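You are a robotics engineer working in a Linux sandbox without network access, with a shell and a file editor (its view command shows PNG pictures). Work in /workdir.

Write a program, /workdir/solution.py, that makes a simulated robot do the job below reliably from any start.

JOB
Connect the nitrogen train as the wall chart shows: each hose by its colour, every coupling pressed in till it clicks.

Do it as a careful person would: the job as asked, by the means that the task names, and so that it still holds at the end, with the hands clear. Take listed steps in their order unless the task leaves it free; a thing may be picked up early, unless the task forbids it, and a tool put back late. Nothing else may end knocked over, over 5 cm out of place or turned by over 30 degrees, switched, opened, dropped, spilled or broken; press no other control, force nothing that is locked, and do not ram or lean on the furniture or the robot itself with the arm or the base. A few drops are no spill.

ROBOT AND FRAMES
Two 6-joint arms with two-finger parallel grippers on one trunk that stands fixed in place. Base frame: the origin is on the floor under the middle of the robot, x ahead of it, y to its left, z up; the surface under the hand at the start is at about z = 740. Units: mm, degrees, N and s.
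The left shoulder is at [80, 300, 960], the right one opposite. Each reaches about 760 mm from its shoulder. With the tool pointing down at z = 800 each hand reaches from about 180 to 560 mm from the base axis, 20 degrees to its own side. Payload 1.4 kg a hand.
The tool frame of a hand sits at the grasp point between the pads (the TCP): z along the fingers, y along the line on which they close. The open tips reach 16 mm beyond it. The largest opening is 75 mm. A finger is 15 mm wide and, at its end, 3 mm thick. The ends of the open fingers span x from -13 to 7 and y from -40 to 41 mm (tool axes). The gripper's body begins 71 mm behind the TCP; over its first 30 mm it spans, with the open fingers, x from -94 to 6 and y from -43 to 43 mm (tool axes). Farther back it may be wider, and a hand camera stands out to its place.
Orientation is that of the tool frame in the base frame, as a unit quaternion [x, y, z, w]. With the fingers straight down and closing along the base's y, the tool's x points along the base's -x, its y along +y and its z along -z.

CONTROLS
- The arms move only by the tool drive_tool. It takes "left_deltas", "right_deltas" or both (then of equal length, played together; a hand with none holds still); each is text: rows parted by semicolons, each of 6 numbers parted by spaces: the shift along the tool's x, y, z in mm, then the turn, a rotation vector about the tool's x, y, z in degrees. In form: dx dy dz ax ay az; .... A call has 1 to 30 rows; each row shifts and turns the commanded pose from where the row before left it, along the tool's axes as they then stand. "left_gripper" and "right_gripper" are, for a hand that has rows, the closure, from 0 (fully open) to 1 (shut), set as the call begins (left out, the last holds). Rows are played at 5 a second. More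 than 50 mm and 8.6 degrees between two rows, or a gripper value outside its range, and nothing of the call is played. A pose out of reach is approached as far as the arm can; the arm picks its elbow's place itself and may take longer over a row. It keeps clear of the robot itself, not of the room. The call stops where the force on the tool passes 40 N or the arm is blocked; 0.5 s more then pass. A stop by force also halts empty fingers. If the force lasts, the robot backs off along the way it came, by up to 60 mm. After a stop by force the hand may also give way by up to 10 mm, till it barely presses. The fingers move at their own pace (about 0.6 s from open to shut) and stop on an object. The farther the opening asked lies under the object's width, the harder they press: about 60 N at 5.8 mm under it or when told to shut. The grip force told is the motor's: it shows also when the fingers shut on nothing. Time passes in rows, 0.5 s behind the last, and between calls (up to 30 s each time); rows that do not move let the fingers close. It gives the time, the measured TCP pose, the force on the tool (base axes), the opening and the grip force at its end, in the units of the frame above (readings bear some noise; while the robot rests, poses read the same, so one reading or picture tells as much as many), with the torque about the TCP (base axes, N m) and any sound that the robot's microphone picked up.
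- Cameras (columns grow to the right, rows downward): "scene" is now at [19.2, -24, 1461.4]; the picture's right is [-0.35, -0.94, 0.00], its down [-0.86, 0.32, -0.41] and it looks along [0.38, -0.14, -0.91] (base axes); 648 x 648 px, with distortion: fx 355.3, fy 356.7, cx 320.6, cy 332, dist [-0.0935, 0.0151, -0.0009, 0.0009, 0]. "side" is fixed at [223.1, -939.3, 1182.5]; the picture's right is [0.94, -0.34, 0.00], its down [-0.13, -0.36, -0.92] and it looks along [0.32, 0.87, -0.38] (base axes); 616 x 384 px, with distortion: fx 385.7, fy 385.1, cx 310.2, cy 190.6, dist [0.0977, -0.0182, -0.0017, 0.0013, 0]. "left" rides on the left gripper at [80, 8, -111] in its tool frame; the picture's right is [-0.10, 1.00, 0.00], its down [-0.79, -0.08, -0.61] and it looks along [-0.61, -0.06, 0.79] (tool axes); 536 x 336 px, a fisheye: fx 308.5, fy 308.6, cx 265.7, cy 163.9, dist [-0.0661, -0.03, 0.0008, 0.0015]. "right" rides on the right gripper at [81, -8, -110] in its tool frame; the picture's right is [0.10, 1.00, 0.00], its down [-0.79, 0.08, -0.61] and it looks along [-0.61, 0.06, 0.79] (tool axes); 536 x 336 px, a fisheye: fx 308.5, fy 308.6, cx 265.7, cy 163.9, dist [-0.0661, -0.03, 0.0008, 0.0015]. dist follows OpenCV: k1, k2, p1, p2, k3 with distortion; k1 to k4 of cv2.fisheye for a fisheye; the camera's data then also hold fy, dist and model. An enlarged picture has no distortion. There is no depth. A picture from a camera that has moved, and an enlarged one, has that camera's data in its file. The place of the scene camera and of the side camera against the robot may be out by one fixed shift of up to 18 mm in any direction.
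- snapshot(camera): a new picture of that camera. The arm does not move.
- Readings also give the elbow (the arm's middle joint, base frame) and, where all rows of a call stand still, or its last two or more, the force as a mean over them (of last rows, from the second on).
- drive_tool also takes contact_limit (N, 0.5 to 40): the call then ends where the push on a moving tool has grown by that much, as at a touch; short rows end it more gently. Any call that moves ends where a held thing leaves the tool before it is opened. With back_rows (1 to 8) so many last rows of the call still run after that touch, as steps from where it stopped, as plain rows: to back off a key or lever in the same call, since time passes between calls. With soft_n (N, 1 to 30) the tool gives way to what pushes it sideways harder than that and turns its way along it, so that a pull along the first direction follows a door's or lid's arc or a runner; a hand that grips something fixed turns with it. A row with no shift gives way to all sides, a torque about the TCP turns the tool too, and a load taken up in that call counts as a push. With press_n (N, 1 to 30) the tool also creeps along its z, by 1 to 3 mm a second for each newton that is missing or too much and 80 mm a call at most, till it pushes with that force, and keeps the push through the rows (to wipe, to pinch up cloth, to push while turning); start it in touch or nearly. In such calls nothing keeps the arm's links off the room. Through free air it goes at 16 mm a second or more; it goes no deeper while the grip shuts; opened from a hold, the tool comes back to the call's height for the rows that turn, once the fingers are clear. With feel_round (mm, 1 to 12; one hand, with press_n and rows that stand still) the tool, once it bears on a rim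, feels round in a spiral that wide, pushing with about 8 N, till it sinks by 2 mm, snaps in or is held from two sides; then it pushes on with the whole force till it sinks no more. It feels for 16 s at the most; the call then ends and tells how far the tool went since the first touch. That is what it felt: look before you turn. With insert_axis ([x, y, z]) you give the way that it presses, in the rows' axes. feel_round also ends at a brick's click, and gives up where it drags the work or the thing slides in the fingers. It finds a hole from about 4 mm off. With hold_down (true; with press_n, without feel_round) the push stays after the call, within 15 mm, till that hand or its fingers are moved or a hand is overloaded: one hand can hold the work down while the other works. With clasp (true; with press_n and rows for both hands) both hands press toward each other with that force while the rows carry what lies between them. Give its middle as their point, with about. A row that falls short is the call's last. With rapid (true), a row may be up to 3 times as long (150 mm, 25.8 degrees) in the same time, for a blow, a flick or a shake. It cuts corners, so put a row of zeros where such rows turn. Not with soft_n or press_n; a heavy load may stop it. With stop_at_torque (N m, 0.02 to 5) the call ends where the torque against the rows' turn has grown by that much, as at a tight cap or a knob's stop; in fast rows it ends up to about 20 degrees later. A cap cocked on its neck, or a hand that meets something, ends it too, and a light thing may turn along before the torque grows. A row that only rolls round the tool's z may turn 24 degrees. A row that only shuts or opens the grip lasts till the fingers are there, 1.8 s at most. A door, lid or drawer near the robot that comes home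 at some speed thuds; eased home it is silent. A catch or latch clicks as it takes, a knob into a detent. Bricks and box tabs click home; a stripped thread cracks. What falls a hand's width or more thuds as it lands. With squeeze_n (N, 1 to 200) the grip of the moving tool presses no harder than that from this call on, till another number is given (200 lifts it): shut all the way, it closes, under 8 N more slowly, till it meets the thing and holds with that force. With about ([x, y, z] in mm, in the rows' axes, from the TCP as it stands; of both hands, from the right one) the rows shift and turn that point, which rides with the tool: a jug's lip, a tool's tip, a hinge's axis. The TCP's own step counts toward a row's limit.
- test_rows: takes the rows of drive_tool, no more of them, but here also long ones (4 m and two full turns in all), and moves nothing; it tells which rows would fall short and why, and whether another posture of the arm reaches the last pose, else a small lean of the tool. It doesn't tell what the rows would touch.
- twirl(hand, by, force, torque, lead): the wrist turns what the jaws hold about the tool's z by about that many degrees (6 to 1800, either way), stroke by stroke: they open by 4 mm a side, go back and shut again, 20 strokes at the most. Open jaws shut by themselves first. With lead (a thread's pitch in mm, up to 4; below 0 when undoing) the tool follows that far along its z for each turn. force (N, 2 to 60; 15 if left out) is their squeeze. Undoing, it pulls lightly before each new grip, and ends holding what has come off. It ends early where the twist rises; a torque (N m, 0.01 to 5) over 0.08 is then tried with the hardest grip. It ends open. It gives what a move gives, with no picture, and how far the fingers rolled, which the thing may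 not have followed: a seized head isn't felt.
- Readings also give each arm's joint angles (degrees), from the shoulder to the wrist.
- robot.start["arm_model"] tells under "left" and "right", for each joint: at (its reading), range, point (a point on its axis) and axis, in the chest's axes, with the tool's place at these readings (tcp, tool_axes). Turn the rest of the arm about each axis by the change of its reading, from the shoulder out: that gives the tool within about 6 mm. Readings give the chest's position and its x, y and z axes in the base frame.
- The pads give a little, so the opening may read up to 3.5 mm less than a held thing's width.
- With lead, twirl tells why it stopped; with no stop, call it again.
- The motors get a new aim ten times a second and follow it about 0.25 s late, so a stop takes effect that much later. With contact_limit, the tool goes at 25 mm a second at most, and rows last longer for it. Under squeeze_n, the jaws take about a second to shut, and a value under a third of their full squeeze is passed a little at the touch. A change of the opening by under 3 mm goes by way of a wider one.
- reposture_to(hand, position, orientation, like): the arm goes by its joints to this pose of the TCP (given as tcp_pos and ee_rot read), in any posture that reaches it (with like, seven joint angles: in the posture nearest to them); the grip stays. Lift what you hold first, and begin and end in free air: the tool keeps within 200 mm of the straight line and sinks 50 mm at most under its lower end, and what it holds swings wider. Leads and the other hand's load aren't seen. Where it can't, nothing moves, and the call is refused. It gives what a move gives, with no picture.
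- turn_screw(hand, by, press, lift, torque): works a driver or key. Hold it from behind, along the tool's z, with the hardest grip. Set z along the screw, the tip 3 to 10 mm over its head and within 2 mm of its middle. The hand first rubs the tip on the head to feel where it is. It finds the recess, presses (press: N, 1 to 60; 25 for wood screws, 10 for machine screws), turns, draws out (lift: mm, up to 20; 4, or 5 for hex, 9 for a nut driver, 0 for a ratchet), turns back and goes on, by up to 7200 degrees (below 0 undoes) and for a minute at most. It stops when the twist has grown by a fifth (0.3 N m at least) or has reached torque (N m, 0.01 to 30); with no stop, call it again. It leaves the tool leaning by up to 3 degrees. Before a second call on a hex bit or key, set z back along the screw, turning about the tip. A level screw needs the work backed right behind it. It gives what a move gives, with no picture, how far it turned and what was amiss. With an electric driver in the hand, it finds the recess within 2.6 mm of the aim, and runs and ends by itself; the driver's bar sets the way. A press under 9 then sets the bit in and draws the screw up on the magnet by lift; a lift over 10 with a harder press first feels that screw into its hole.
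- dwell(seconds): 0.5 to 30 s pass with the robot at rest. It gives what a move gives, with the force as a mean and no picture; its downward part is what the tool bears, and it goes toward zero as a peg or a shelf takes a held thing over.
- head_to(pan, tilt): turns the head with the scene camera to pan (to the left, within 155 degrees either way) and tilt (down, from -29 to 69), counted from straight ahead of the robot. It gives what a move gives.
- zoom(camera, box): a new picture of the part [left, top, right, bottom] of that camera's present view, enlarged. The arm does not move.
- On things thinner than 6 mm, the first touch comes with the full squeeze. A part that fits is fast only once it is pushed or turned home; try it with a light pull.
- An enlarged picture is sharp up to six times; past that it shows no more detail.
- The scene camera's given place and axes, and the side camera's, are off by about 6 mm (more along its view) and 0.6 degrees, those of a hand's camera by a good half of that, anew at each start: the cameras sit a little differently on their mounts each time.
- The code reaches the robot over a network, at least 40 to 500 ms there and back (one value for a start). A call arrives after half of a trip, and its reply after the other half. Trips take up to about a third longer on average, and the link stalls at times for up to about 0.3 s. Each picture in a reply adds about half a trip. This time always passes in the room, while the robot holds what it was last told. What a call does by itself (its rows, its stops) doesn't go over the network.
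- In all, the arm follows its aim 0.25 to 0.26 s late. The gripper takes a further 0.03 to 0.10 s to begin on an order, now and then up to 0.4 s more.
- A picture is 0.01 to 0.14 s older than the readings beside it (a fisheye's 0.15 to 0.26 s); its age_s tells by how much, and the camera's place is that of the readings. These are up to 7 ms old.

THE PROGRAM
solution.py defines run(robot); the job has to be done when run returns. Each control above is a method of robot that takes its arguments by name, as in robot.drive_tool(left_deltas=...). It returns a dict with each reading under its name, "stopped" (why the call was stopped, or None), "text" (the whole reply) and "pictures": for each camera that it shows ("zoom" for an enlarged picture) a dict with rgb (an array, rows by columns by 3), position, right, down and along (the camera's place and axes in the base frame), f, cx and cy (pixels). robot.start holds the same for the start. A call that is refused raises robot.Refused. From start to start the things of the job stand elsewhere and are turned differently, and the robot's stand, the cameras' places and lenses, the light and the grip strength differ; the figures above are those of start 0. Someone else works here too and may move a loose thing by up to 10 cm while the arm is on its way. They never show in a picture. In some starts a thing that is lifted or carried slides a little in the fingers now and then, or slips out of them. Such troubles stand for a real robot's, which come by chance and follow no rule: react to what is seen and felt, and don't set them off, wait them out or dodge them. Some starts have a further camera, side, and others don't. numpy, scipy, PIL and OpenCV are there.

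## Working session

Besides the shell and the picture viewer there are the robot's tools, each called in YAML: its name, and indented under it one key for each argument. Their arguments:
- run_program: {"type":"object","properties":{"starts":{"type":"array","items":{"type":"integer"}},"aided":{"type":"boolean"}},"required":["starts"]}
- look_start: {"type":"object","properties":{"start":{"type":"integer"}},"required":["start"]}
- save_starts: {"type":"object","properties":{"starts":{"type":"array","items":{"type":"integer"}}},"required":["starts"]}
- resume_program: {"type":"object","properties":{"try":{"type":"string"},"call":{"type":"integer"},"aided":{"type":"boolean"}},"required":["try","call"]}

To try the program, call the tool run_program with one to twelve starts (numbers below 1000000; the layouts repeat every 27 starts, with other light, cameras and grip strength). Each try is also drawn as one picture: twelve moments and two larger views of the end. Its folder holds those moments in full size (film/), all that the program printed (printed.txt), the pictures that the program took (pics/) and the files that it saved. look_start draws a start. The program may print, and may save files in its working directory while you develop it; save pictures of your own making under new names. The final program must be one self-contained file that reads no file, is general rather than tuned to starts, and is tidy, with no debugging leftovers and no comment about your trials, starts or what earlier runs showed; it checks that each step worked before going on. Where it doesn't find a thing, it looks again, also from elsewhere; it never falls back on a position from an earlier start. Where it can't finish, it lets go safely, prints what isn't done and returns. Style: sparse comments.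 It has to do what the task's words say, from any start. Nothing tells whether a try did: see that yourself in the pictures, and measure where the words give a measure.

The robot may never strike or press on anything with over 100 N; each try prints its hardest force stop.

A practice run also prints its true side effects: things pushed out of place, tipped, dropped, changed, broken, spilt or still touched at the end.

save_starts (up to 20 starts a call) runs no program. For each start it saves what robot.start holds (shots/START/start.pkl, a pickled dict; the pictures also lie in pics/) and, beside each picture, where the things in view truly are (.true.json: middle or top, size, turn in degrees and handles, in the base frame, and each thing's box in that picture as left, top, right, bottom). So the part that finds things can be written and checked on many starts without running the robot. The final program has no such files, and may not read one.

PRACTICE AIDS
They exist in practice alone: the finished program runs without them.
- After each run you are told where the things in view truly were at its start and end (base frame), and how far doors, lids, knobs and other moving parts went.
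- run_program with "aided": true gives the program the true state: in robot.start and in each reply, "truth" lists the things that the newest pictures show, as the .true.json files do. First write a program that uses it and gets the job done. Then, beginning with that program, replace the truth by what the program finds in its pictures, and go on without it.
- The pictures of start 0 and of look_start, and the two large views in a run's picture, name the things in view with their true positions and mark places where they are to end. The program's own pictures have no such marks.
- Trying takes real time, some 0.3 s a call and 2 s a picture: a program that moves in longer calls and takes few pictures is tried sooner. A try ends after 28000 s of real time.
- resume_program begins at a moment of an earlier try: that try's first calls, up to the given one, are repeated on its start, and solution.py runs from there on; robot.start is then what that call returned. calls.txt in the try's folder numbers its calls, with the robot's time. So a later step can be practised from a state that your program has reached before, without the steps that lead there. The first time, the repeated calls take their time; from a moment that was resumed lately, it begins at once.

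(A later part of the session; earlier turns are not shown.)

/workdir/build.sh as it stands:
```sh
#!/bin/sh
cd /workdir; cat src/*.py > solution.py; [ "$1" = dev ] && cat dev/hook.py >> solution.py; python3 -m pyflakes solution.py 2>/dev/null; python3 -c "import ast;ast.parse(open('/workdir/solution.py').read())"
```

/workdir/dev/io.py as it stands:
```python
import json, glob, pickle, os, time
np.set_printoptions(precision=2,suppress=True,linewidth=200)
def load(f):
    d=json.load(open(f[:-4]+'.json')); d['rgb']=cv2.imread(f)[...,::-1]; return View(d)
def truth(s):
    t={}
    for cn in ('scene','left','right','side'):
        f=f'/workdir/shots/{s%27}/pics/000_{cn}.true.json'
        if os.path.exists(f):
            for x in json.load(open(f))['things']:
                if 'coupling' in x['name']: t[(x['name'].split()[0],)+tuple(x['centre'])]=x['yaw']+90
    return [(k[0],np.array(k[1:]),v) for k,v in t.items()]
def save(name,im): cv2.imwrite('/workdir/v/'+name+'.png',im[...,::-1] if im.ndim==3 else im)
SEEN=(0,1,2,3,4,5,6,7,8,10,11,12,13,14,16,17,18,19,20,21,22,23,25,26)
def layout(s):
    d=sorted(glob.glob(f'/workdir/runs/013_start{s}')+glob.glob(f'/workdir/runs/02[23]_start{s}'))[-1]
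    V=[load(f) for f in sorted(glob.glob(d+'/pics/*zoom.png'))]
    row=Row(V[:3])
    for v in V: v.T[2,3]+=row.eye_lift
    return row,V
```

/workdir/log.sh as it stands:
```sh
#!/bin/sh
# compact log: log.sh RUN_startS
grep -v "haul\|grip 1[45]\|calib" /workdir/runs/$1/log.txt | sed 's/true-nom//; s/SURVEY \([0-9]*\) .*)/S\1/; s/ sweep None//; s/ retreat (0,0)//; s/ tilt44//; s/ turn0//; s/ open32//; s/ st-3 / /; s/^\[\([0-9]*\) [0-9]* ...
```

```bash
cd /workdir && python3 dev/t18.py 028_start47 5 8 9 10 12 028_start40 5 7 9 10 12 13 028_start45 12 2>&1 | sed 's/ sweep None retreat (0,0)//' | cut -c1-220
```

```text
[130 0s] SURVEY 2 red(59,18,26) red(40,-28,28) yel(112,-480,-32) yel(113,-434,8) gre(67,-332,32) gre(54,-454,-6) bla(149,-605,16) bla(140,-655,14) 0:12.0 2:11.0 
028_start47 5 left red(40,-28,28) st-3 tilt44 turn0 open32 cost-4 SPOT 4 {'red': 205, 'yel': 205, 'gre': 251, 'bla': 346} [139, 44, 89, 79, 114, 149] t0.2
[227 0s] SURVEY 4 yel(112,-480,-34) yel(113,-434,8) gre(67,-332,32) gre(54,-454,-6) bla(149,-605,16) bla(140,-655,14) 1:12.0 3:11.5 0:11.0 2:11.5 
028_start47 8 right yellow(113,-434,8) st-3 tilt44 turn0 open25 cost2 7 6 {'yel': 130, 'gre': 176, 'bla': 271} [157, 192, 227, 80, 115, 150] t0.1
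[254 0s] SURVEY 6 yel(68,-467,-2) gre(67,-335,40) gre(28,-421,18) bla(149,-605,16) bla(140,-655,14) 1:12.0 3:11.5 7:12.5 0:11.0 2:11.5 
028_start47 9 right yellow(68,-467,-2) st1 tilt44 turn0 open32 cost-3 4 6 {'yel': 138, 'gre': 149, 'bla': 134} [0, 35, 70] t0.0
[291 0s] SURVEY 8 gre(66,-316,36) gre(86,-306,64|0.68) bla(149,-605,16) bla(140,-655,14) 1:12.0 3:11.5 4:11.5 7:11.5 0:11.0 2:11.5 
028_start47 10 right black(140,-655,14) st-3 tilt44 turn0 open32 cost-8 9 4 {'gre': 104, 'bla': 81} [7, 42, 77, 1, 36, 71] t0.0
[338 0s] SURVEY 10 gre(66,-316,36) gre(86,-306,64|0.69) 1:12.0 3:11.5 4:11.5 7:11.5 0:11.5 2:11.5 6:11.0 9:12.0 
028_start47 12 right green(66,-316,36) st-70 tilt44 turn0 open22 cost37 sweep (16,0) retreat (0,0) SPOT 4 {'gre': 77} [165, 80, 115, 163, 198, 233] t4.6
[164 0s] SURVEY 12 yel(137,-416,6) yel(127,-459,8) gre(116,-300,30) gre(92,-344,30) bla(45,-527,-2) bla(52,-576,-2) 1:12.0 3:11.5 0:12.0 2:12.0 
028_start40 5 right black(52,-576,-2) st-3 tilt44 turn0 open32 cost-6 9 4 {'yel': 161, 'gre': 229, 'bla': 149} [4, 39, 74, 4, 39, 74] t0.1
[211 0s] SURVEY 14 yel(137,-416,6) yel(127,-459,8) gre(116,-300,30) gre(92,-344,30) 1:12.0 3:11.5 0:12.0 2:12.0 6:11.5 9:12.5 
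028_start40 7 right yellow(127,-459,8) st-6 tilt44 turn0 open32 cost4 sweep (0,0) retreat (-26,0) 7 6 {'yel': 145, 'gre': 201} [15, 50, 85, 2, 37, 72] t0.1
[266 0s] SURVEY 16 yel(40,-460,12) gre(116,-300,30) gre(92,-344,30) 1:12.0 3:11.5 7:12.5 0:12.0 2:12.0 6:11.5 9:12.5 
028_start40 9 right yellow(40,-460,12) st-6 tilt44 turn18 open36 cost13 sweep (0,0) retreat (0,0) 4 6 {'yel': 140, 'gre': 58} [0, 35, 70] t0.0
[303 0s] SURVEY 18 gre(116,-300,30) gre(94,-345,30) 1:12.0 3:11.5 4:12.0 7:12.5 0:12.0 2:12.0 6:11.5 9:12.5 
028_start40 10 right green(94,-345,30) st-3 tilt44 turn0 open32 cost16 sweep (-0,-16) retreat (-0,-16) 8 6 {'gre': 111} [221, 126, 171, 89, 124, 159] t0.0
[355 0s] SURVEY 20 gre(116,-300,30) gre(97,-330,38) 1:12.0 3:11.5 4:11.5 7:12.5 0:12.0 2:12.0 6:11.5 9:13.5 
028_start40 12 right green(97,-330,38) st-3 tilt44 turn0 open32 cost4 sweep (0,0) retreat (-4,0) 8 6 {'gre': 116} [224, 129, 174, 90, 125, 160] t0.0
[403 0s] SURVEY 22 gre(39,-414,30) 1:12.0 3:11.5 4:12.0 7:12.5 8:11.5 0:12.0 2:12.0 6:11.5 9:12.0 
028_start40 13 right green(39,-414,30) st-100 tilt15 turn0 open22 cost39 SPOT 4 {'gre': 60} [0, 35, 70] t0.3
[311 0s] SURVEY 24 blu(83,-265,-8) blu(148,-370,-46) bla(23,-495,20) bla(39,-619,-18) 1:12.5 3:12.0 4:12.5 7:12.0 5:12.5 8:12.0 
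028_start45 12 left blue(83,-265,-8) st-3 tilt44 turn0 open32 cost-2 0 4 {'blu': 24, 'bla': 24} [12, 47, 82, 188, 93, 138] t0.0
```

View /workdir/v/s.png

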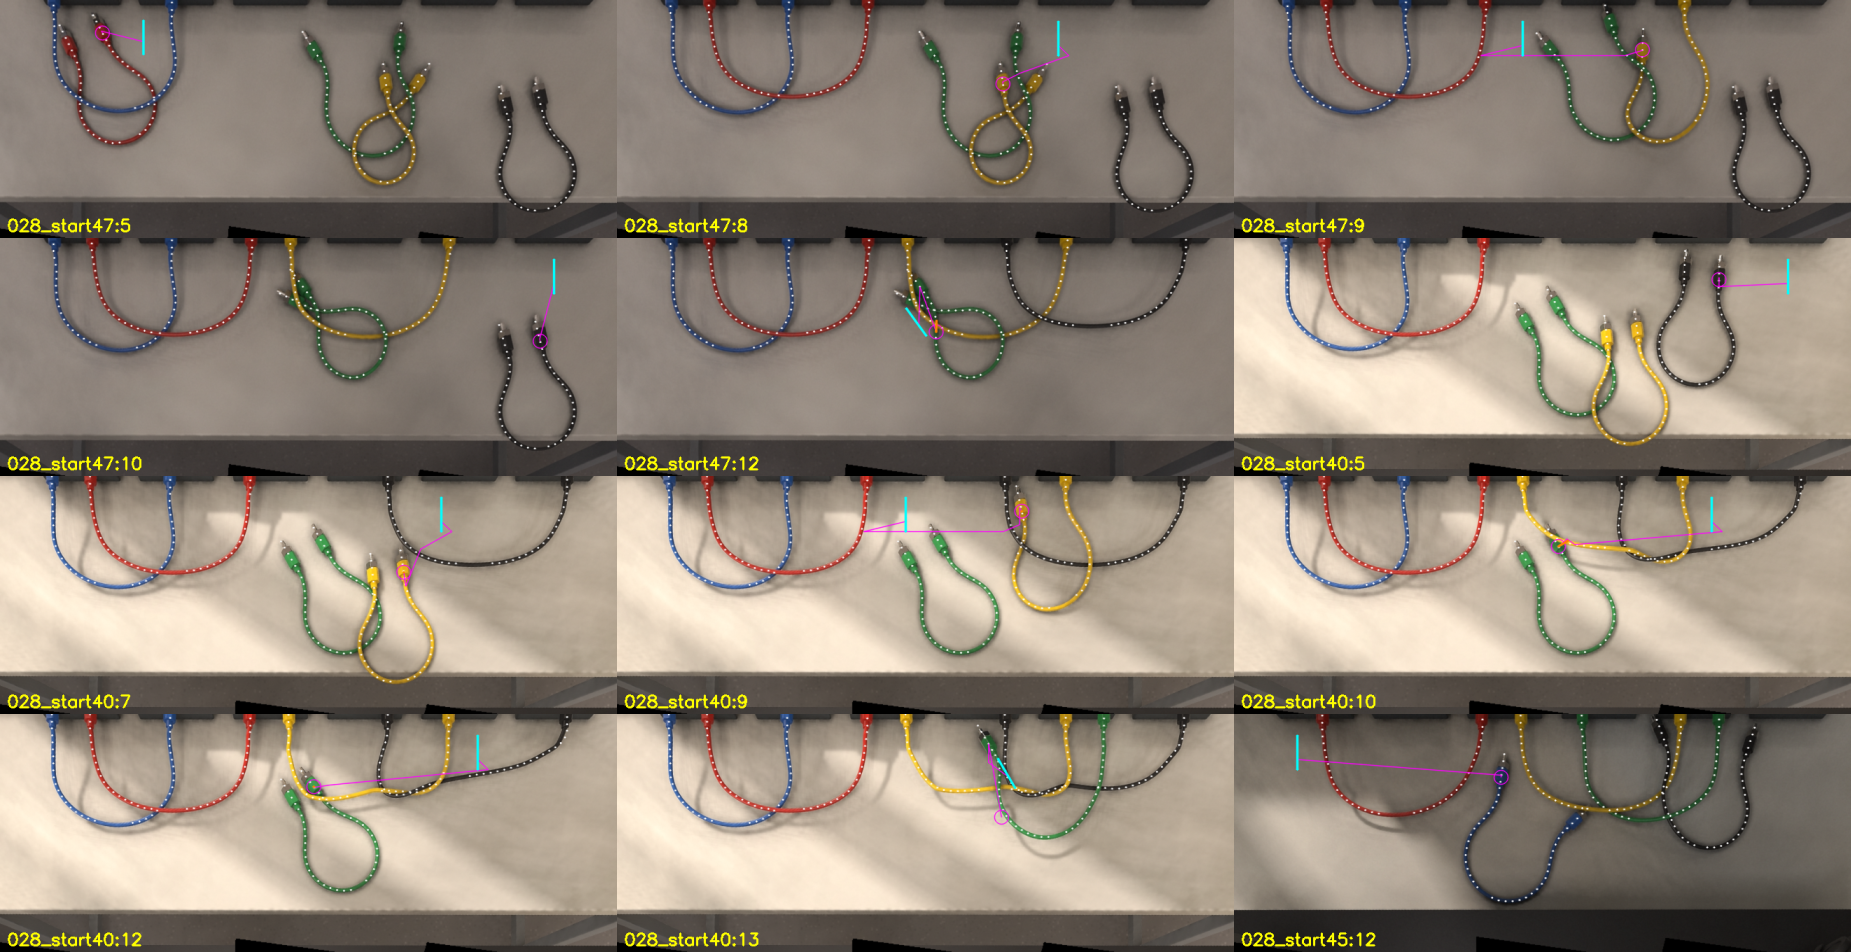

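```bash
cd /workdir && ./build.sh dev
```

```text
(no output)
```

run_program:
  starts: [59,62,63,64,65,68,69,70,73,75,78,79]
  aided: true

```text
start 59: the program ran to its end; ended at 905 s after 579 calls; force stops 0; side effects: none; picture: runs/030_start59/film.png
truly, at the start (base frame, mm): blue hose middle [391.0, 27.0, 743.0]; blue coupling middle [483.0, 76.0, 747.0], turned -76.0 degrees; blue coupling middle [495.0, 27.0, 747.0], turned -76.0 degrees; red hose middle [370.0, 266.0, 743.0]; red coupling middle [465.0, 222.0, 747.0], turned -129.0 degrees; red coupling middle [433.0, 183.0, 747.0], turned -129.0 degrees; yellow hose middle [430.0, -153.0, 749.0]; yellow coupling middle [534.0, -183.0, 747.0], turned -125.0 degrees; yellow coupling middle [505.0, -224.0, 747.0], turned -125.0 degrees; green hose middle [381.0, -140.0, 743.0]; green coupling middle [454.0, -65.0, 747.0], turned -58.0 degrees; green coupling middle [481.0, -107.0, 747.0], turned -58.0 degrees; black hose middle [420.0, -291.0, 743.0]; black coupling middle [524.0, -278.0, 747.0], turned -97.0 degrees; black coupling middle [518.0, -327.0, 747.0], turned -97.0 degrees
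truly, at the end (base frame, mm): blue hose middle [450.0, 183.0, 764.0]; blue coupling middle [548.0, 263.0, 782.0], turned -89.0 degrees; blue coupling middle [548.0, 103.0, 781.0], turned -91.0 degrees; red hose middle [456.0, 103.0, 768.0]; red coupling middle [548.0, 211.0, 782.0], turned -89.0 degrees; red coupling middle [548.0, -6.0, 781.0], turned -92.0 degrees; yellow hose middle [455.0, -171.0, 768.0]; yellow coupling middle [548.0, -59.0, 782.0], turned -88.0 degrees; yellow coupling middle [548.0, -276.0, 782.0], turned -92.0 degrees; green hose middle [452.0, -239.0, 769.0]; green coupling middle [548.0, -142.0, 782.0], turned -89.0 degrees; green coupling middle [548.0, -328.0, 782.0], turned -91.0 degrees; black hose middle [460.0, -310.0, 769.0]; black coupling middle [547.0, -194.0, 781.0], turned -88.0 degrees; black coupling middle [547.0, -437.0, 782.0], turned -92.0 degrees; funnel middle [40.0, 740.0, 962.0], turned -160.0 degrees
clicked 10 setbacks {'yellow': 1.5, 'red': 0.5, 'green': 2.0} steps 17 real 2716

start 62: the program ran to its end; ended at 675 s after 382 calls; force stops 0; side effects: none; picture: runs/030_start62/film.png
truly, at the start (base frame, mm): blue hose middle [304.0, 76.0, 744.0]; blue coupling middle [402.0, 114.0, 747.0], turned -76.0 degrees; blue coupling middle [366.0, 129.0, 748.0], turned -39.0 degrees; red hose middle [265.0, 263.0, 743.0]; red coupling middle [368.0, 242.0, 747.0], turned -116.0 degrees; red coupling middle [346.0, 197.0, 747.0], turned -116.0 degrees; yellow hose middle [237.0, -177.0, 743.0]; yellow coupling middle [341.0, -193.0, 747.0], turned -112.0 degrees; yellow coupling middle [324.0, -225.0, 747.0], turned -103.0 degrees; green hose middle [354.0, -87.0, 744.0]; green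 coupling middle [402.0, 15.0, 748.0], turned -38.0 degrees; green coupling middle [442.0, -36.0, 747.0], turned -42.0 degrees; black hose middle [333.0, -307.0, 743.0]; black coupling middle [437.0, -318.0, 747.0], turned -110.0 degrees; black coupling middle [420.0, -365.0, 747.0], turned -109.0 degrees
truly, at the end (base frame, mm): blue hose middle [350.0, 232.0, 764.0]; blue coupling middle [448.0, 313.0, 782.0], turned -89.0 degrees; blue coupling middle [448.0, 153.0, 782.0], turned -91.0 degrees; red hose middle [356.0, 154.0, 768.0]; red coupling middle [448.0, 261.0, 782.0], turned -89.0 degrees; red coupling middle [448.0, 44.0, 781.0], turned -92.0 degrees; yellow hose middle [356.0, -118.0, 769.0]; yellow coupling middle [448.0, -9.0, 782.0], turned -88.0 degrees; yellow coupling middle [448.0, -226.0, 782.0], turned -91.0 degrees; green hose middle [353.0, -183.0, 765.0]; green coupling middle [448.0, -92.0, 782.0], turned -88.0 degrees; green coupling middle [448.0, -278.0, 782.0], turned -91.0 degrees; black hose middle [361.0, -266.0, 773.0]; black coupling middle [448.0, -144.0, 782.0], turned -88.0 degrees; black coupling middle [448.0, -387.0, 782.0], turned -91.0 degrees
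clicked 10 setbacks {'green': 0.5, 'blue': 0.5, 'yellow': 0.5} steps 13 real 1867

start 63: the program ran to its end; ended at 836 s after 483 calls; force stops 0; side effects: none; picture: runs/030_start63/film.png
truly, at the start (base frame, mm): blue hose middle [275.0, 72.0, 743.0]; blue coupling middle [370.0, 116.0, 747.0], turned -79.0 degrees; blue coupling middle [379.0, 67.0, 747.0], turned -79.0 degrees; red hose middle [314.0, 279.0, 743.0]; red coupling middle [414.0, 249.0, 747.0], turned -120.0 degrees; red coupling middle [389.0, 206.0, 747.0], turned -120.0 degrees; yellow hose middle [290.0, -274.0, 743.0]; yellow coupling middle [389.0, -238.0, 747.0], turned -83.0 degrees; yellow coupling middle [394.0, -287.0, 747.0], turned -83.0 degrees; green hose middle [256.0, -53.0, 743.0]; green coupling middle [361.0, -48.0, 747.0], turned -101.0 degrees; green coupling middle [351.0, -97.0, 747.0], turned -101.0 degrees; black hose middle [232.0, -432.0, 743.0]; black coupling middle [322.0, -379.0, 747.0], turned -73.0 degrees; black coupling middle [337.0, -426.0, 747.0], turned -73.0 degrees
truly, at the end (base frame, mm): blue hose middle [358.0, 157.0, 763.0]; blue coupling middle [448.0, 263.0, 782.0], turned -89.0 degrees; blue coupling middle [448.0, 102.0, 781.0], turned -90.0 degrees; red hose middle [357.0, 111.0, 768.0]; red coupling middle [448.0, 211.0, 782.0], turned -88.0 degrees; red coupling middle [448.0, -6.0, 782.0], turned -92.0 degrees; yellow hose middle [356.0, -169.0, 767.0]; yellow coupling middle [448.0, -59.0, 781.0], turned -88.0 degrees; yellow coupling middle [448.0, -276.0, 782.0], turned -91.0 degrees; green hose middle [353.0, -234.0, 763.0]; green coupling middle [448.0, -142.0, 782.0], turned -89.0 degrees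; green coupling middle [448.0, -328.0, 782.0], turned -92.0 degrees; black hose middle [360.0, -315.0, 770.0]; black coupling middle [448.0, -194.0, 782.0], turned -88.0 degrees; black coupling middle [448.0, -437.0, 782.0], turned -92.0 degrees
clicked 10 setbacks {'green': 1, 'blue': 0.5} steps 12 real 2470

start 64: the program ran to its end; ended at 494 s after 348 calls; force stops 0; side effects: none; picture: runs/030_start64/film.png
truly, at the start (base frame, mm): blue hose middle [332.0, -6.0, 743.0]; blue coupling middle [403.0, 71.0, 747.0], turned -57.0 degrees; blue coupling middle [431.0, 29.0, 747.0], turned -57.0 degrees; red hose middle [268.0, 170.0, 743.0]; red coupling middle [368.0, 200.0, 747.0], turned -87.0 degrees; red coupling middle [371.0, 150.0, 747.0], turned -87.0 degrees; yellow hose middle [235.0, -234.0, 743.0]; yellow coupling middle [333.0, -272.0, 747.0], turned -125.0 degrees; yellow coupling middle [304.0, -313.0, 747.0], turned -125.0 degrees; green hose middle [295.0, -216.0, 749.0]; green coupling middle [382.0, -150.0, 747.0], turned -66.0 degrees; green coupling middle [403.0, -196.0, 747.0], turned -66.0 degrees; black hose middle [312.0, -479.0, 743.0]; black coupling middle [411.0, -442.0, 747.0], turned -83.0 degrees; black coupling middle [416.0, -492.0, 747.0], turned -83.0 degrees
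truly, at the end (base frame, mm): blue hose middle [350.0, 129.0, 765.0]; blue coupling middle [448.0, 213.0, 781.0], turned -89.0 degrees; blue coupling middle [448.0, 53.0, 782.0], turned -90.0 degrees; red hose middle [356.0, 53.0, 766.0]; red coupling middle [448.0, 161.0, 782.0], turned -88.0 degrees; red coupling middle [448.0, -56.0, 782.0], turned -92.0 degrees; yellow hose middle [356.0, -216.0, 770.0]; yellow coupling middle [448.0, -109.0, 782.0], turned -89.0 degrees; yellow coupling middle [448.0, -326.0, 782.0], turned -92.0 degrees; green hose middle [350.0, -285.0, 766.0]; green coupling middle [448.0, -192.0, 782.0], turned -89.0 degrees; green coupling middle [448.0, -378.0, 782.0], turned -91.0 degrees; black hose middle [361.0, -366.0, 774.0]; black coupling middle [448.0, -244.0, 782.0], turned -88.0 degrees; black coupling middle [448.0, -487.0, 782.0], turned -91.0 degrees; funnel middle [-60.0, 690.0, 962.0], turned -160.0 degrees
clicked 10 setbacks {'blue': 0.5} steps 11 real 1501

start 65: the program ran to its end; ended at 575 s after 433 calls; force stops 0; side effects: none; picture: runs/030_start65/film.png
truly, at the start (base frame, mm): blue hose middle [365.0, -2.0, 743.0]; blue coupling middle [464.0, 31.0, 747.0], turned -86.0 degrees; blue coupling middle [468.0, -19.0, 747.0], turned -86.0 degrees; red hose middle [430.0, 249.0, 743.0]; red coupling middle [524.0, 296.0, 747.0], turned -77.0 degrees; red coupling middle [535.0, 247.0, 747.0], turned -77.0 degrees; yellow hose middle [339.0, -293.0, 743.0]; yellow coupling middle [437.0, -257.0, 747.0], turned -84.0 degrees; yellow coupling middle [443.0, -307.0, 747.0], turned -84.0 degrees; green hose middle [422.0, -142.0, 743.0]; green coupling middle [520.0, -106.0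, 747.0], turned -83.0 degrees; green coupling middle [526.0, -155.0, 747.0], turned -83.0 degrees; black hose middle [401.0, -409.0, 743.0]; black coupling middle [506.0, -415.0, 747.0], turned -107.0 degrees; black coupling middle [491.0, -463.0, 747.0], turned -107.0 degrees
truly, at the end (base frame, mm): blue hose middle [450.0, 180.0, 768.0]; blue coupling middle [548.0, 263.0, 782.0], turned -90.0 degrees; blue coupling middle [548.0, 103.0, 782.0], turned -91.0 degrees; red hose middle [455.0, 102.0, 767.0]; red coupling middle [547.0, 211.0, 782.0], turned -88.0 degrees; red coupling middle [548.0, -6.0, 782.0], turned -92.0 degrees; yellow hose middle [457.0, -168.0, 766.0]; yellow coupling middle [548.0, -59.0, 782.0], turned -88.0 degrees; yellow coupling middle [548.0, -276.0, 782.0], turned -92.0 degrees; green hose middle [453.0, -231.0, 765.0]; green coupling middle [548.0, -142.0, 782.0], turned -90.0 degrees; green coupling middle [548.0, -328.0, 781.0], turned -91.0 degrees; black hose middle [461.0, -315.0, 773.0]; black coupling middle [548.0, -194.0, 782.0], turned -87.0 degrees; black coupling middle [548.0, -437.0, 782.0], turned -92.0 degrees; funnel middle [40.0, 740.0, 962.0], turned -160.0 degrees
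clicked 10 setbacks {'red': 1, 'black': 1, 'green': 1.0} steps 15 real 1796

start 68: the program ran to its end; ended at 575 s after 378 calls; force stops 0; side effects: none; picture: runs/030_start68/film.png
truly, at the start (base frame, mm): blue hose middle [287.0, 133.0, 748.0]; blue coupling middle [376.0, 87.0, 748.0], turned -134.0 degrees; blue coupling middle [348.0, 41.0, 747.0], turned -134.0 degrees; red hose middle [261.0, 183.0, 743.0]; red coupling middle [339.0, 253.0, 747.0], turned -62.0 degrees; red coupling middle [363.0, 209.0, 747.0], turned -62.0 degrees; yellow hose middle [227.0, -153.0, 743.0]; yellow coupling middle [332.0, -146.0, 747.0], turned -100.0 degrees; yellow coupling middle [323.0, -196.0, 747.0], turned -100.0 degrees; green hose middle [335.0, -62.0, 743.0]; green coupling middle [429.0, -14.0, 747.0], turned -77.0 degrees; green coupling middle [440.0, -63.0, 747.0], turned -77.0 degrees; black hose middle [319.0, -411.0, 743.0]; black coupling middle [395.0, -339.0, 747.0], turned -60.0 degrees; black coupling middle [419.0, -383.0, 747.0], turned -60.0 degrees
truly, at the end (base frame, mm): blue hose middle [350.0, 233.0, 765.0]; blue coupling middle [448.0, 313.0, 782.0], turned -89.0 degrees; blue coupling middle [448.0, 153.0, 782.0], turned -91.0 degrees; red hose middle [356.0, 154.0, 769.0]; red coupling middle [448.0, 261.0, 782.0], turned -89.0 degrees; red coupling middle [448.0, 44.0, 782.0], turned -92.0 degrees; yellow hose middle [357.0, -119.0, 767.0]; yellow coupling middle [448.0, -9.0, 782.0], turned -88.0 degrees; yellow coupling middle [448.0, -226.0, 782.0], turned -91.0 degrees; green hose middle [354.0, -184.0, 764.0]; green coupling middle [448.0, -92.0, 782.0], turned -89.0 degrees; green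 coupling middle [448.0, -278.0, 782.0], turned -91.0 degrees; black hose middle [361.0, -266.0, 771.0]; black coupling middle [448.0, -144.0, 782.0], turned -88.0 degrees; black coupling middle [448.0, -387.0, 782.0], turned -91.0 degrees
clicked 10 setbacks {'yellow': 1.5} steps 12 real 1717

start 69: the program ran to its end; ended at 611 s after 381 calls; force stops 0; side effects: none; picture: runs/030_start69/film.png
truly, at the start (base frame, mm): blue hose middle [329.0, 125.0, 743.0]; blue coupling middle [438.0, 115.0, 747.0], turned -106.0 degrees; blue coupling middle [414.0, 75.0, 747.0], turned -105.0 degrees; red hose middle [340.0, 265.0, 743.0]; red coupling middle [441.0, 254.0, 747.0], turned -111.0 degrees; red coupling middle [429.0, 205.0, 747.0], turned -111.0 degrees; yellow hose middle [361.0, -300.0, 743.0]; yellow coupling middle [423.0, -216.0, 747.0], turned -50.0 degrees; yellow coupling middle [455.0, -254.0, 747.0], turned -50.0 degrees; green hose middle [385.0, -1.0, 743.0]; green coupling middle [484.0, -33.0, 747.0], turned -122.0 degrees; green coupling middle [458.0, -75.0, 747.0], turned -122.0 degrees; black hose middle [306.0, -454.0, 743.0]; black coupling middle [385.0, -384.0, 747.0], turned -62.0 degrees; black coupling middle [408.0, -429.0, 747.0], turned -62.0 degrees
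truly, at the end (base frame, mm): blue hose middle [408.0, 158.0, 766.0]; blue coupling middle [498.0, 263.0, 782.0], turned -89.0 degrees; blue coupling middle [498.0, 102.0, 782.0], turned -90.0 degrees; red hose middle [407.0, 112.0, 767.0]; red coupling middle [498.0, 211.0, 782.0], turned -88.0 degrees; red coupling middle [498.0, -6.0, 782.0], turned -92.0 degrees; yellow hose middle [407.0, -168.0, 767.0]; yellow coupling middle [498.0, -59.0, 782.0], turned -88.0 degrees; yellow coupling middle [498.0, -276.0, 782.0], turned -91.0 degrees; green hose middle [403.0, -235.0, 763.0]; green coupling middle [498.0, -142.0, 782.0], turned -88.0 degrees; green coupling middle [498.0, -328.0, 782.0], turned -92.0 degrees; black hose middle [411.0, -316.0, 771.0]; black coupling middle [498.0, -194.0, 782.0], turned -88.0 degrees; black coupling middle [498.0, -437.0, 782.0], turned -91.0 degrees; funnel middle [-10.0, 740.0, 962.0], turned -160.0 degrees
clicked 10 setbacks {'blue': 0.5} steps 11 real 1801

start 70: the program ran to its end; ended at 534 s after 384 calls; force stops 0; side effects: none; picture: runs/030_start70/film.png
truly, at the start (base frame, mm): blue hose middle [324.0, -6.0, 743.0]; blue coupling middle [426.0, -30.0, 747.0], turned -117.0 degrees; blue coupling middle [403.0, -74.0, 747.0], turned -117.0 degrees; red hose middle [281.0, 226.0, 743.0]; red coupling middle [381.0, 193.0, 747.0], turned -122.0 degrees; red coupling middle [354.0, 151.0, 747.0], turned -122.0 degrees; yellow hose middle [274.0, -349.0, 743.0]; yellow coupling middle [375.0, -319.0, 747.0], turned -87.0 degrees; yellow coupling middle [377.0, -369.0, 747.0], turned -87.0 degrees; green hose middle [320.0, -199.0, 743.0]; green coupling middle [398.0, -129.0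, 747.0], turned -62.0 degrees; green coupling middle [422.0, -174.0, 747.0], turned -62.0 degrees; black hose middle [307.0, -468.0, 743.0]; black coupling middle [405.0, -429.0, 747.0], turned -82.0 degrees; black coupling middle [411.0, -479.0, 747.0], turned -82.0 degrees
truly, at the end (base frame, mm): blue hose middle [350.0, 134.0, 764.0]; blue coupling middle [448.0, 213.0, 782.0], turned -89.0 degrees; blue coupling middle [448.0, 53.0, 782.0], turned -92.0 degrees; red hose middle [356.0, 54.0, 769.0]; red coupling middle [448.0, 161.0, 782.0], turned -89.0 degrees; red coupling middle [448.0, -56.0, 782.0], turned -92.0 degrees; yellow hose middle [356.0, -217.0, 765.0]; yellow coupling middle [448.0, -109.0, 782.0], turned -88.0 degrees; yellow coupling middle [447.0, -326.0, 782.0], turned -92.0 degrees; green hose middle [354.0, -281.0, 764.0]; green coupling middle [448.0, -192.0, 782.0], turned -90.0 degrees; green coupling middle [448.0, -378.0, 782.0], turned -90.0 degrees; black hose middle [361.0, -365.0, 772.0]; black coupling middle [448.0, -244.0, 782.0], turned -87.0 degrees; black coupling middle [448.0, -487.0, 782.0], turned -92.0 degrees
clicked 10 setbacks {'green': 2.0, 'red': 0.5} steps 14 real 1652

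start 73: the program ran to its end; ended at 583 s after 421 calls; force stops 1, the hardest at 40 N; side effects: none; picture: runs/030_start73/film.png
truly, at the start (base frame, mm): blue hose middle [289.0, 78.0, 743.0]; blue coupling middle [386.0, 98.0, 747.0], turned -90.0 degrees; blue coupling middle [391.0, 78.0, 747.0], turned -79.0 degrees; red hose middle [328.0, 196.0, 743.0]; red coupling middle [425.0, 237.0, 747.0], turned -83.0 degrees; red coupling middle [432.0, 188.0, 747.0], turned -78.0 degrees; yellow hose middle [320.0, -238.0, 746.0]; yellow coupling middle [422.0, -205.0, 747.0], turned -85.0 degrees; yellow coupling middle [420.0, -251.0, 747.0], turned -83.0 degrees; green hose middle [281.0, -31.0, 743.0]; green coupling middle [386.0, -18.0, 747.0], turned -97.0 degrees; green coupling middle [380.0, -68.0, 747.0], turned -97.0 degrees; black hose middle [241.0, -311.0, 743.0]; black coupling middle [349.0, -290.0, 754.0], turned -92.0 degrees; black coupling middle [336.0, -350.0, 747.0], turned -95.0 degrees
truly, at the end (base frame, mm): blue hose middle [400.0, 232.0, 762.0]; blue coupling middle [498.0, 313.0, 782.0], turned -88.0 degrees; blue coupling middle [498.0, 153.0, 781.0], turned -91.0 degrees; red hose middle [406.0, 151.0, 767.0]; red coupling middle [498.0, 261.0, 782.0], turned -88.0 degrees; red coupling middle [498.0, 44.0, 782.0], turned -92.0 degrees; yellow hose middle [407.0, -119.0, 766.0]; yellow coupling middle [498.0, -9.0, 782.0], turned -88.0 degrees; yellow coupling middle [498.0, -226.0, 782.0], turned -91.0 degrees; green hose middle [403.0, -185.0, 762.0]; green coupling middle [498.0, -92.0, 782.0], turned -88.0 degrees; green coupling middle [498.0, -278.0, 782.0], turned -92.0 degrees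; black hose middle [411.0, -265.0, 771.0]; black coupling middle [498.0, -144.0, 782.0], turned -89.0 degrees; black coupling middle [498.0, -387.0, 782.0], turned -93.0 degrees; funnel middle [-10.0, 790.0, 962.0], turned -160.0 degrees
clicked 10 setbacks {'black': 0.5, 'yellow': 0.5, 'blue': 1.5} steps 15 real 1821

start 75: the program ran to its end; ended at 632 s after 405 calls; force stops 0; side effects: none; picture: runs/030_start75/film.png
truly, at the start (base frame, mm): blue hose middle [297.0, 71.0, 743.0]; blue coupling middle [391.0, 118.0, 747.0], turned -77.0 degrees; blue coupling middle [402.0, 69.0, 747.0], turned -77.0 degrees; red hose middle [262.0, 270.0, 743.0]; red coupling middle [366.0, 259.0, 747.0], turned -110.0 degrees; red coupling middle [349.0, 212.0, 747.0], turned -110.0 degrees; yellow hose middle [322.0, -171.0, 743.0]; yellow coupling middle [407.0, -231.0, 747.0], turned -137.0 degrees; yellow coupling middle [388.0, -241.0, 747.0], turned -123.0 degrees; green hose middle [289.0, -48.0, 743.0]; green coupling middle [381.0, -3.0, 747.0], turned -78.0 degrees; green coupling middle [394.0, -50.0, 747.0], turned -77.0 degrees; black hose middle [299.0, -327.0, 743.0]; black coupling middle [404.0, -327.0, 747.0], turned -104.0 degrees; black coupling middle [391.0, -376.0, 747.0], turned -104.0 degrees
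truly, at the end (base frame, mm): blue hose middle [350.0, 234.0, 764.0]; blue coupling middle [448.0, 313.0, 782.0], turned -89.0 degrees; blue coupling middle [448.0, 153.0, 782.0], turned -91.0 degrees; red hose middle [356.0, 154.0, 768.0]; red coupling middle [448.0, 261.0, 782.0], turned -89.0 degrees; red coupling middle [448.0, 44.0, 781.0], turned -92.0 degrees; yellow hose middle [357.0, -119.0, 766.0]; yellow coupling middle [448.0, -9.0, 782.0], turned -88.0 degrees; yellow coupling middle [448.0, -226.0, 782.0], turned -91.0 degrees; green hose middle [353.0, -184.0, 761.0]; green coupling middle [448.0, -92.0, 782.0], turned -88.0 degrees; green coupling middle [448.0, -278.0, 781.0], turned -92.0 degrees; black hose middle [361.0, -264.0, 769.0]; black coupling middle [448.0, -144.0, 782.0], turned -89.0 degrees; black coupling middle [448.0, -387.0, 781.0], turned -92.0 degrees; funnel middle [-60.0, 790.0, 962.0], turned -160.0 degrees
clicked 10 setbacks {'yellow': 0.5, 'black': 1} steps 13 real 1828

start 78: the program ran to its end; ended at 550 s after 337 calls; force stops 0; side effects: none; picture: runs/030_start78/film.png
truly, at the start (base frame, mm): blue hose middle [269.0, 55.0, 743.0]; blue coupling middle [364.0, 100.0, 747.0], turned -78.0 degrees; blue coupling middle [374.0, 51.0, 747.0], turned -78.0 degrees; red hose middle [286.0, 197.0, 743.0]; red coupling middle [390.0, 203.0, 747.0], turned -101.0 degrees; red coupling middle [381.0, 154.0, 747.0], turned -101.0 degrees; yellow hose middle [305.0, -283.0, 746.0]; yellow coupling middle [413.0, -240.0, 747.0], turned -79.0 degrees; yellow coupling middle [399.0, -299.0, 747.0], turned -81.0 degrees; green hose middle [308.0, -141.0, 743.0]; green coupling middle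 [381.0, -65.0, 747.0], turned -58.0 degrees; green coupling middle [408.0, -107.0, 747.0], turned -57.0 degrees; black hose middle [261.0, -376.0, 744.0]; black coupling middle [352.0, -336.0, 748.0], turned -84.0 degrees; black coupling middle [372.0, -388.0, 747.0], turned -83.0 degrees
truly, at the end (base frame, mm): blue hose middle [350.0, 183.0, 765.0]; blue coupling middle [448.0, 263.0, 782.0], turned -89.0 degrees; blue coupling middle [448.0, 103.0, 782.0], turned -91.0 degrees; red hose middle [356.0, 104.0, 769.0]; red coupling middle [448.0, 211.0, 782.0], turned -89.0 degrees; red coupling middle [448.0, -6.0, 781.0], turned -92.0 degrees; yellow hose middle [356.0, -168.0, 767.0]; yellow coupling middle [448.0, -59.0, 782.0], turned -88.0 degrees; yellow coupling middle [448.0, -276.0, 782.0], turned -91.0 degrees; green hose middle [352.0, -236.0, 766.0]; green coupling middle [448.0, -142.0, 782.0], turned -88.0 degrees; green coupling middle [448.0, -328.0, 782.0], turned -92.0 degrees; black hose middle [361.0, -316.0, 769.0]; black coupling middle [448.0, -194.0, 782.0], turned -88.0 degrees; black coupling middle [448.0, -437.0, 782.0], turned -92.0 degrees
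clicked 10 setbacks {'black': 0.5, 'yellow': 0.5} steps 12 real 1650

start 79: the program ran to its end; ended at 551 s after 356 calls; force stops 0; side effects: none; picture: runs/030_start79/film.png
truly, at the start (base frame, mm): blue hose middle [373.0, 80.0, 747.0]; blue coupling middle [480.0, 61.0, 748.0], turned -112.0 degrees; blue coupling middle [455.0, 28.0, 747.0], turned -106.0 degrees; red hose middle [368.0, 124.0, 743.0]; red coupling middle [446.0, 195.0, 747.0], turned -61.0 degrees; red coupling middle [470.0, 151.0, 747.0], turned -61.0 degrees; yellow hose middle [326.0, -212.0, 743.0]; yellow coupling middle [400.0, -187.0, 747.0], turned -52.0 degrees; yellow coupling middle [431.0, -227.0, 747.0], turned -52.0 degrees; green hose middle [369.0, -90.0, 743.0]; green coupling middle [449.0, -22.0, 747.0], turned -64.0 degrees; green coupling middle [471.0, -67.0, 747.0], turned -64.0 degrees; black hose middle [274.0, -286.0, 743.0]; black coupling middle [378.0, -281.0, 747.0], turned -102.0 degrees; black coupling middle [368.0, -330.0, 747.0], turned -102.0 degrees
truly, at the end (base frame, mm): blue hose middle [400.0, 234.0, 764.0]; blue coupling middle [498.0, 313.0, 782.0], turned -89.0 degrees; blue coupling middle [498.0, 153.0, 781.0], turned -91.0 degrees; red hose middle [406.0, 153.0, 768.0]; red coupling middle [498.0, 261.0, 782.0], turned -89.0 degrees; red coupling middle [498.0, 44.0, 781.0], turned -92.0 degrees; yellow hose middle [408.0, -108.0, 762.0]; yellow coupling middle [498.0, -9.0, 782.0], turned -88.0 degrees; yellow coupling middle [498.0, -226.0, 782.0], turned -91.0 degrees; green hose middle [404.0, -178.0, 761.0]; green coupling middle [498.0, -92.0, 782.0], turned -88.0 degrees; green coupling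 middle [498.0, -278.0, 782.0], turned -92.0 degrees; black hose middle [411.0, -264.0, 771.0]; black coupling middle [498.0, -144.0, 782.0], turned -89.0 degrees; black coupling middle [498.0, -387.0, 781.0], turned -92.0 degrees; funnel middle [-10.0, 790.0, 962.0], turned -160.0 degrees
clicked 10 setbacks {'red': 0.5} steps 11 real 1633
```

```bash
cd /workdir; for r in 59 62 63 64 65 68 69 70 73 75 78 79; do echo "== $r probes $(grep -c probe runs/030_start$r/log.txt)"; ./log.sh 030_start$r 230 | grep -B2 -E "trying again|drawing back|looking again|MISSING|PRESS" | grep -v "^--" | sed 's/ [0-9]:1[0-9]\.[05]//g' | cut -c1-200; done
```

```text
== 59 probes 23
47 PLUG right yellow(58,-459,-36) cost-4 7 False route 4
55   ! None stopped in row 1 (right hand): the held thing left the tool; the commanded pose is now the measured one []
the right arm: stopped in row 1 (right hand): the held thing left the tool; the commanded pose is now the measured one; trying again
483    seen 0.90 [ 2.2  2.  -9. ]
501    settle 5 [ 6.7 -2.   4.2] load [ 1.1  1.   1.   6.1 -1.1  0.3]
the fingers did not get down beside the green coupling; trying again
== 62 probes 12
== 63 probes 27
240    probe 5 -1.7,-8.9 -> -2.1,-5.4 3N:6.5 12N:7.7 0N:5.2 pull 0.6  [-3.2 -1.9  1.7] yaw -14 pitch -31 
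248    probe 5 -1.9,2.4 -> -2.2,5.2 3N:6.4 12N:7.6 0N:5.2 pull 0.5  [-2.3 -2.2  1.3] yaw -15 pitch -31 
the green coupling did not click; trying again
== 64 probes 13
== 65 probes 14
72 PLUG left red(103,-100,57) cost-3 1 True route 4
80   ! None stopped in row 4 (left hand): the held thing left the tool; the commanded pose is now the measured one []
the left arm: stopped in row 4 (left hand): the held thing left the tool; the commanded pose is now the measured one; trying again
169 PLUG right black(60,-649,-17) cost-8 6 False route 4
182   ! None stopped in row 4 (right hand): the held thing left the tool; the commanded pose is now the measured one []
the right arm: stopped in row 4 (right hand): the held thing left the tool; the commanded pose is now the measured one; trying again
== 68 probes 14
96 LAY right yellow(142,-481,-10) tilt15 cost3 sweep (0,-0) route 4
106    settle 0 [-0.   1.  11.3] load [-0.1  1.1  0.3 -1.4  0.1 -0. ]
the fingers did not get down beside the yellow coupling; trying again
== 69 probes 17
== 70 probes 11
289 PLUG right green(65,-337,32) cost-3 5 False route 4
298   ! None stopped in row 3 (right hand): the held thing left the tool; the commanded pose is now the measured one []
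the right arm: stopped in row 3 (right hand): the held thing left the tool; the commanded pose is now the measured one; trying again
== 73 probes 12
319 PLUG left blue(137,-190,-1) st-6 open25 cost38 sweep (24,0) 0 False route 6
340    settle 5 [ 9.7 -4.2 10.8] load [-0.1  1.2  0.1  4.  -2.7 -0. ]
the fingers did not get down beside the blue coupling; trying again
== 75 probes 15
322 PLUG right black(75,-660,-14) cost-7 9 False route 4
331   ! None stopped in row 1 (right hand): the held thing left the tool; the commanded pose is now the measured one []
the right arm: stopped in row 1 (right hand): the held thing left the tool; the commanded pose is now the measured one; trying again
== 78 probes 11
== 79 probes 13
```

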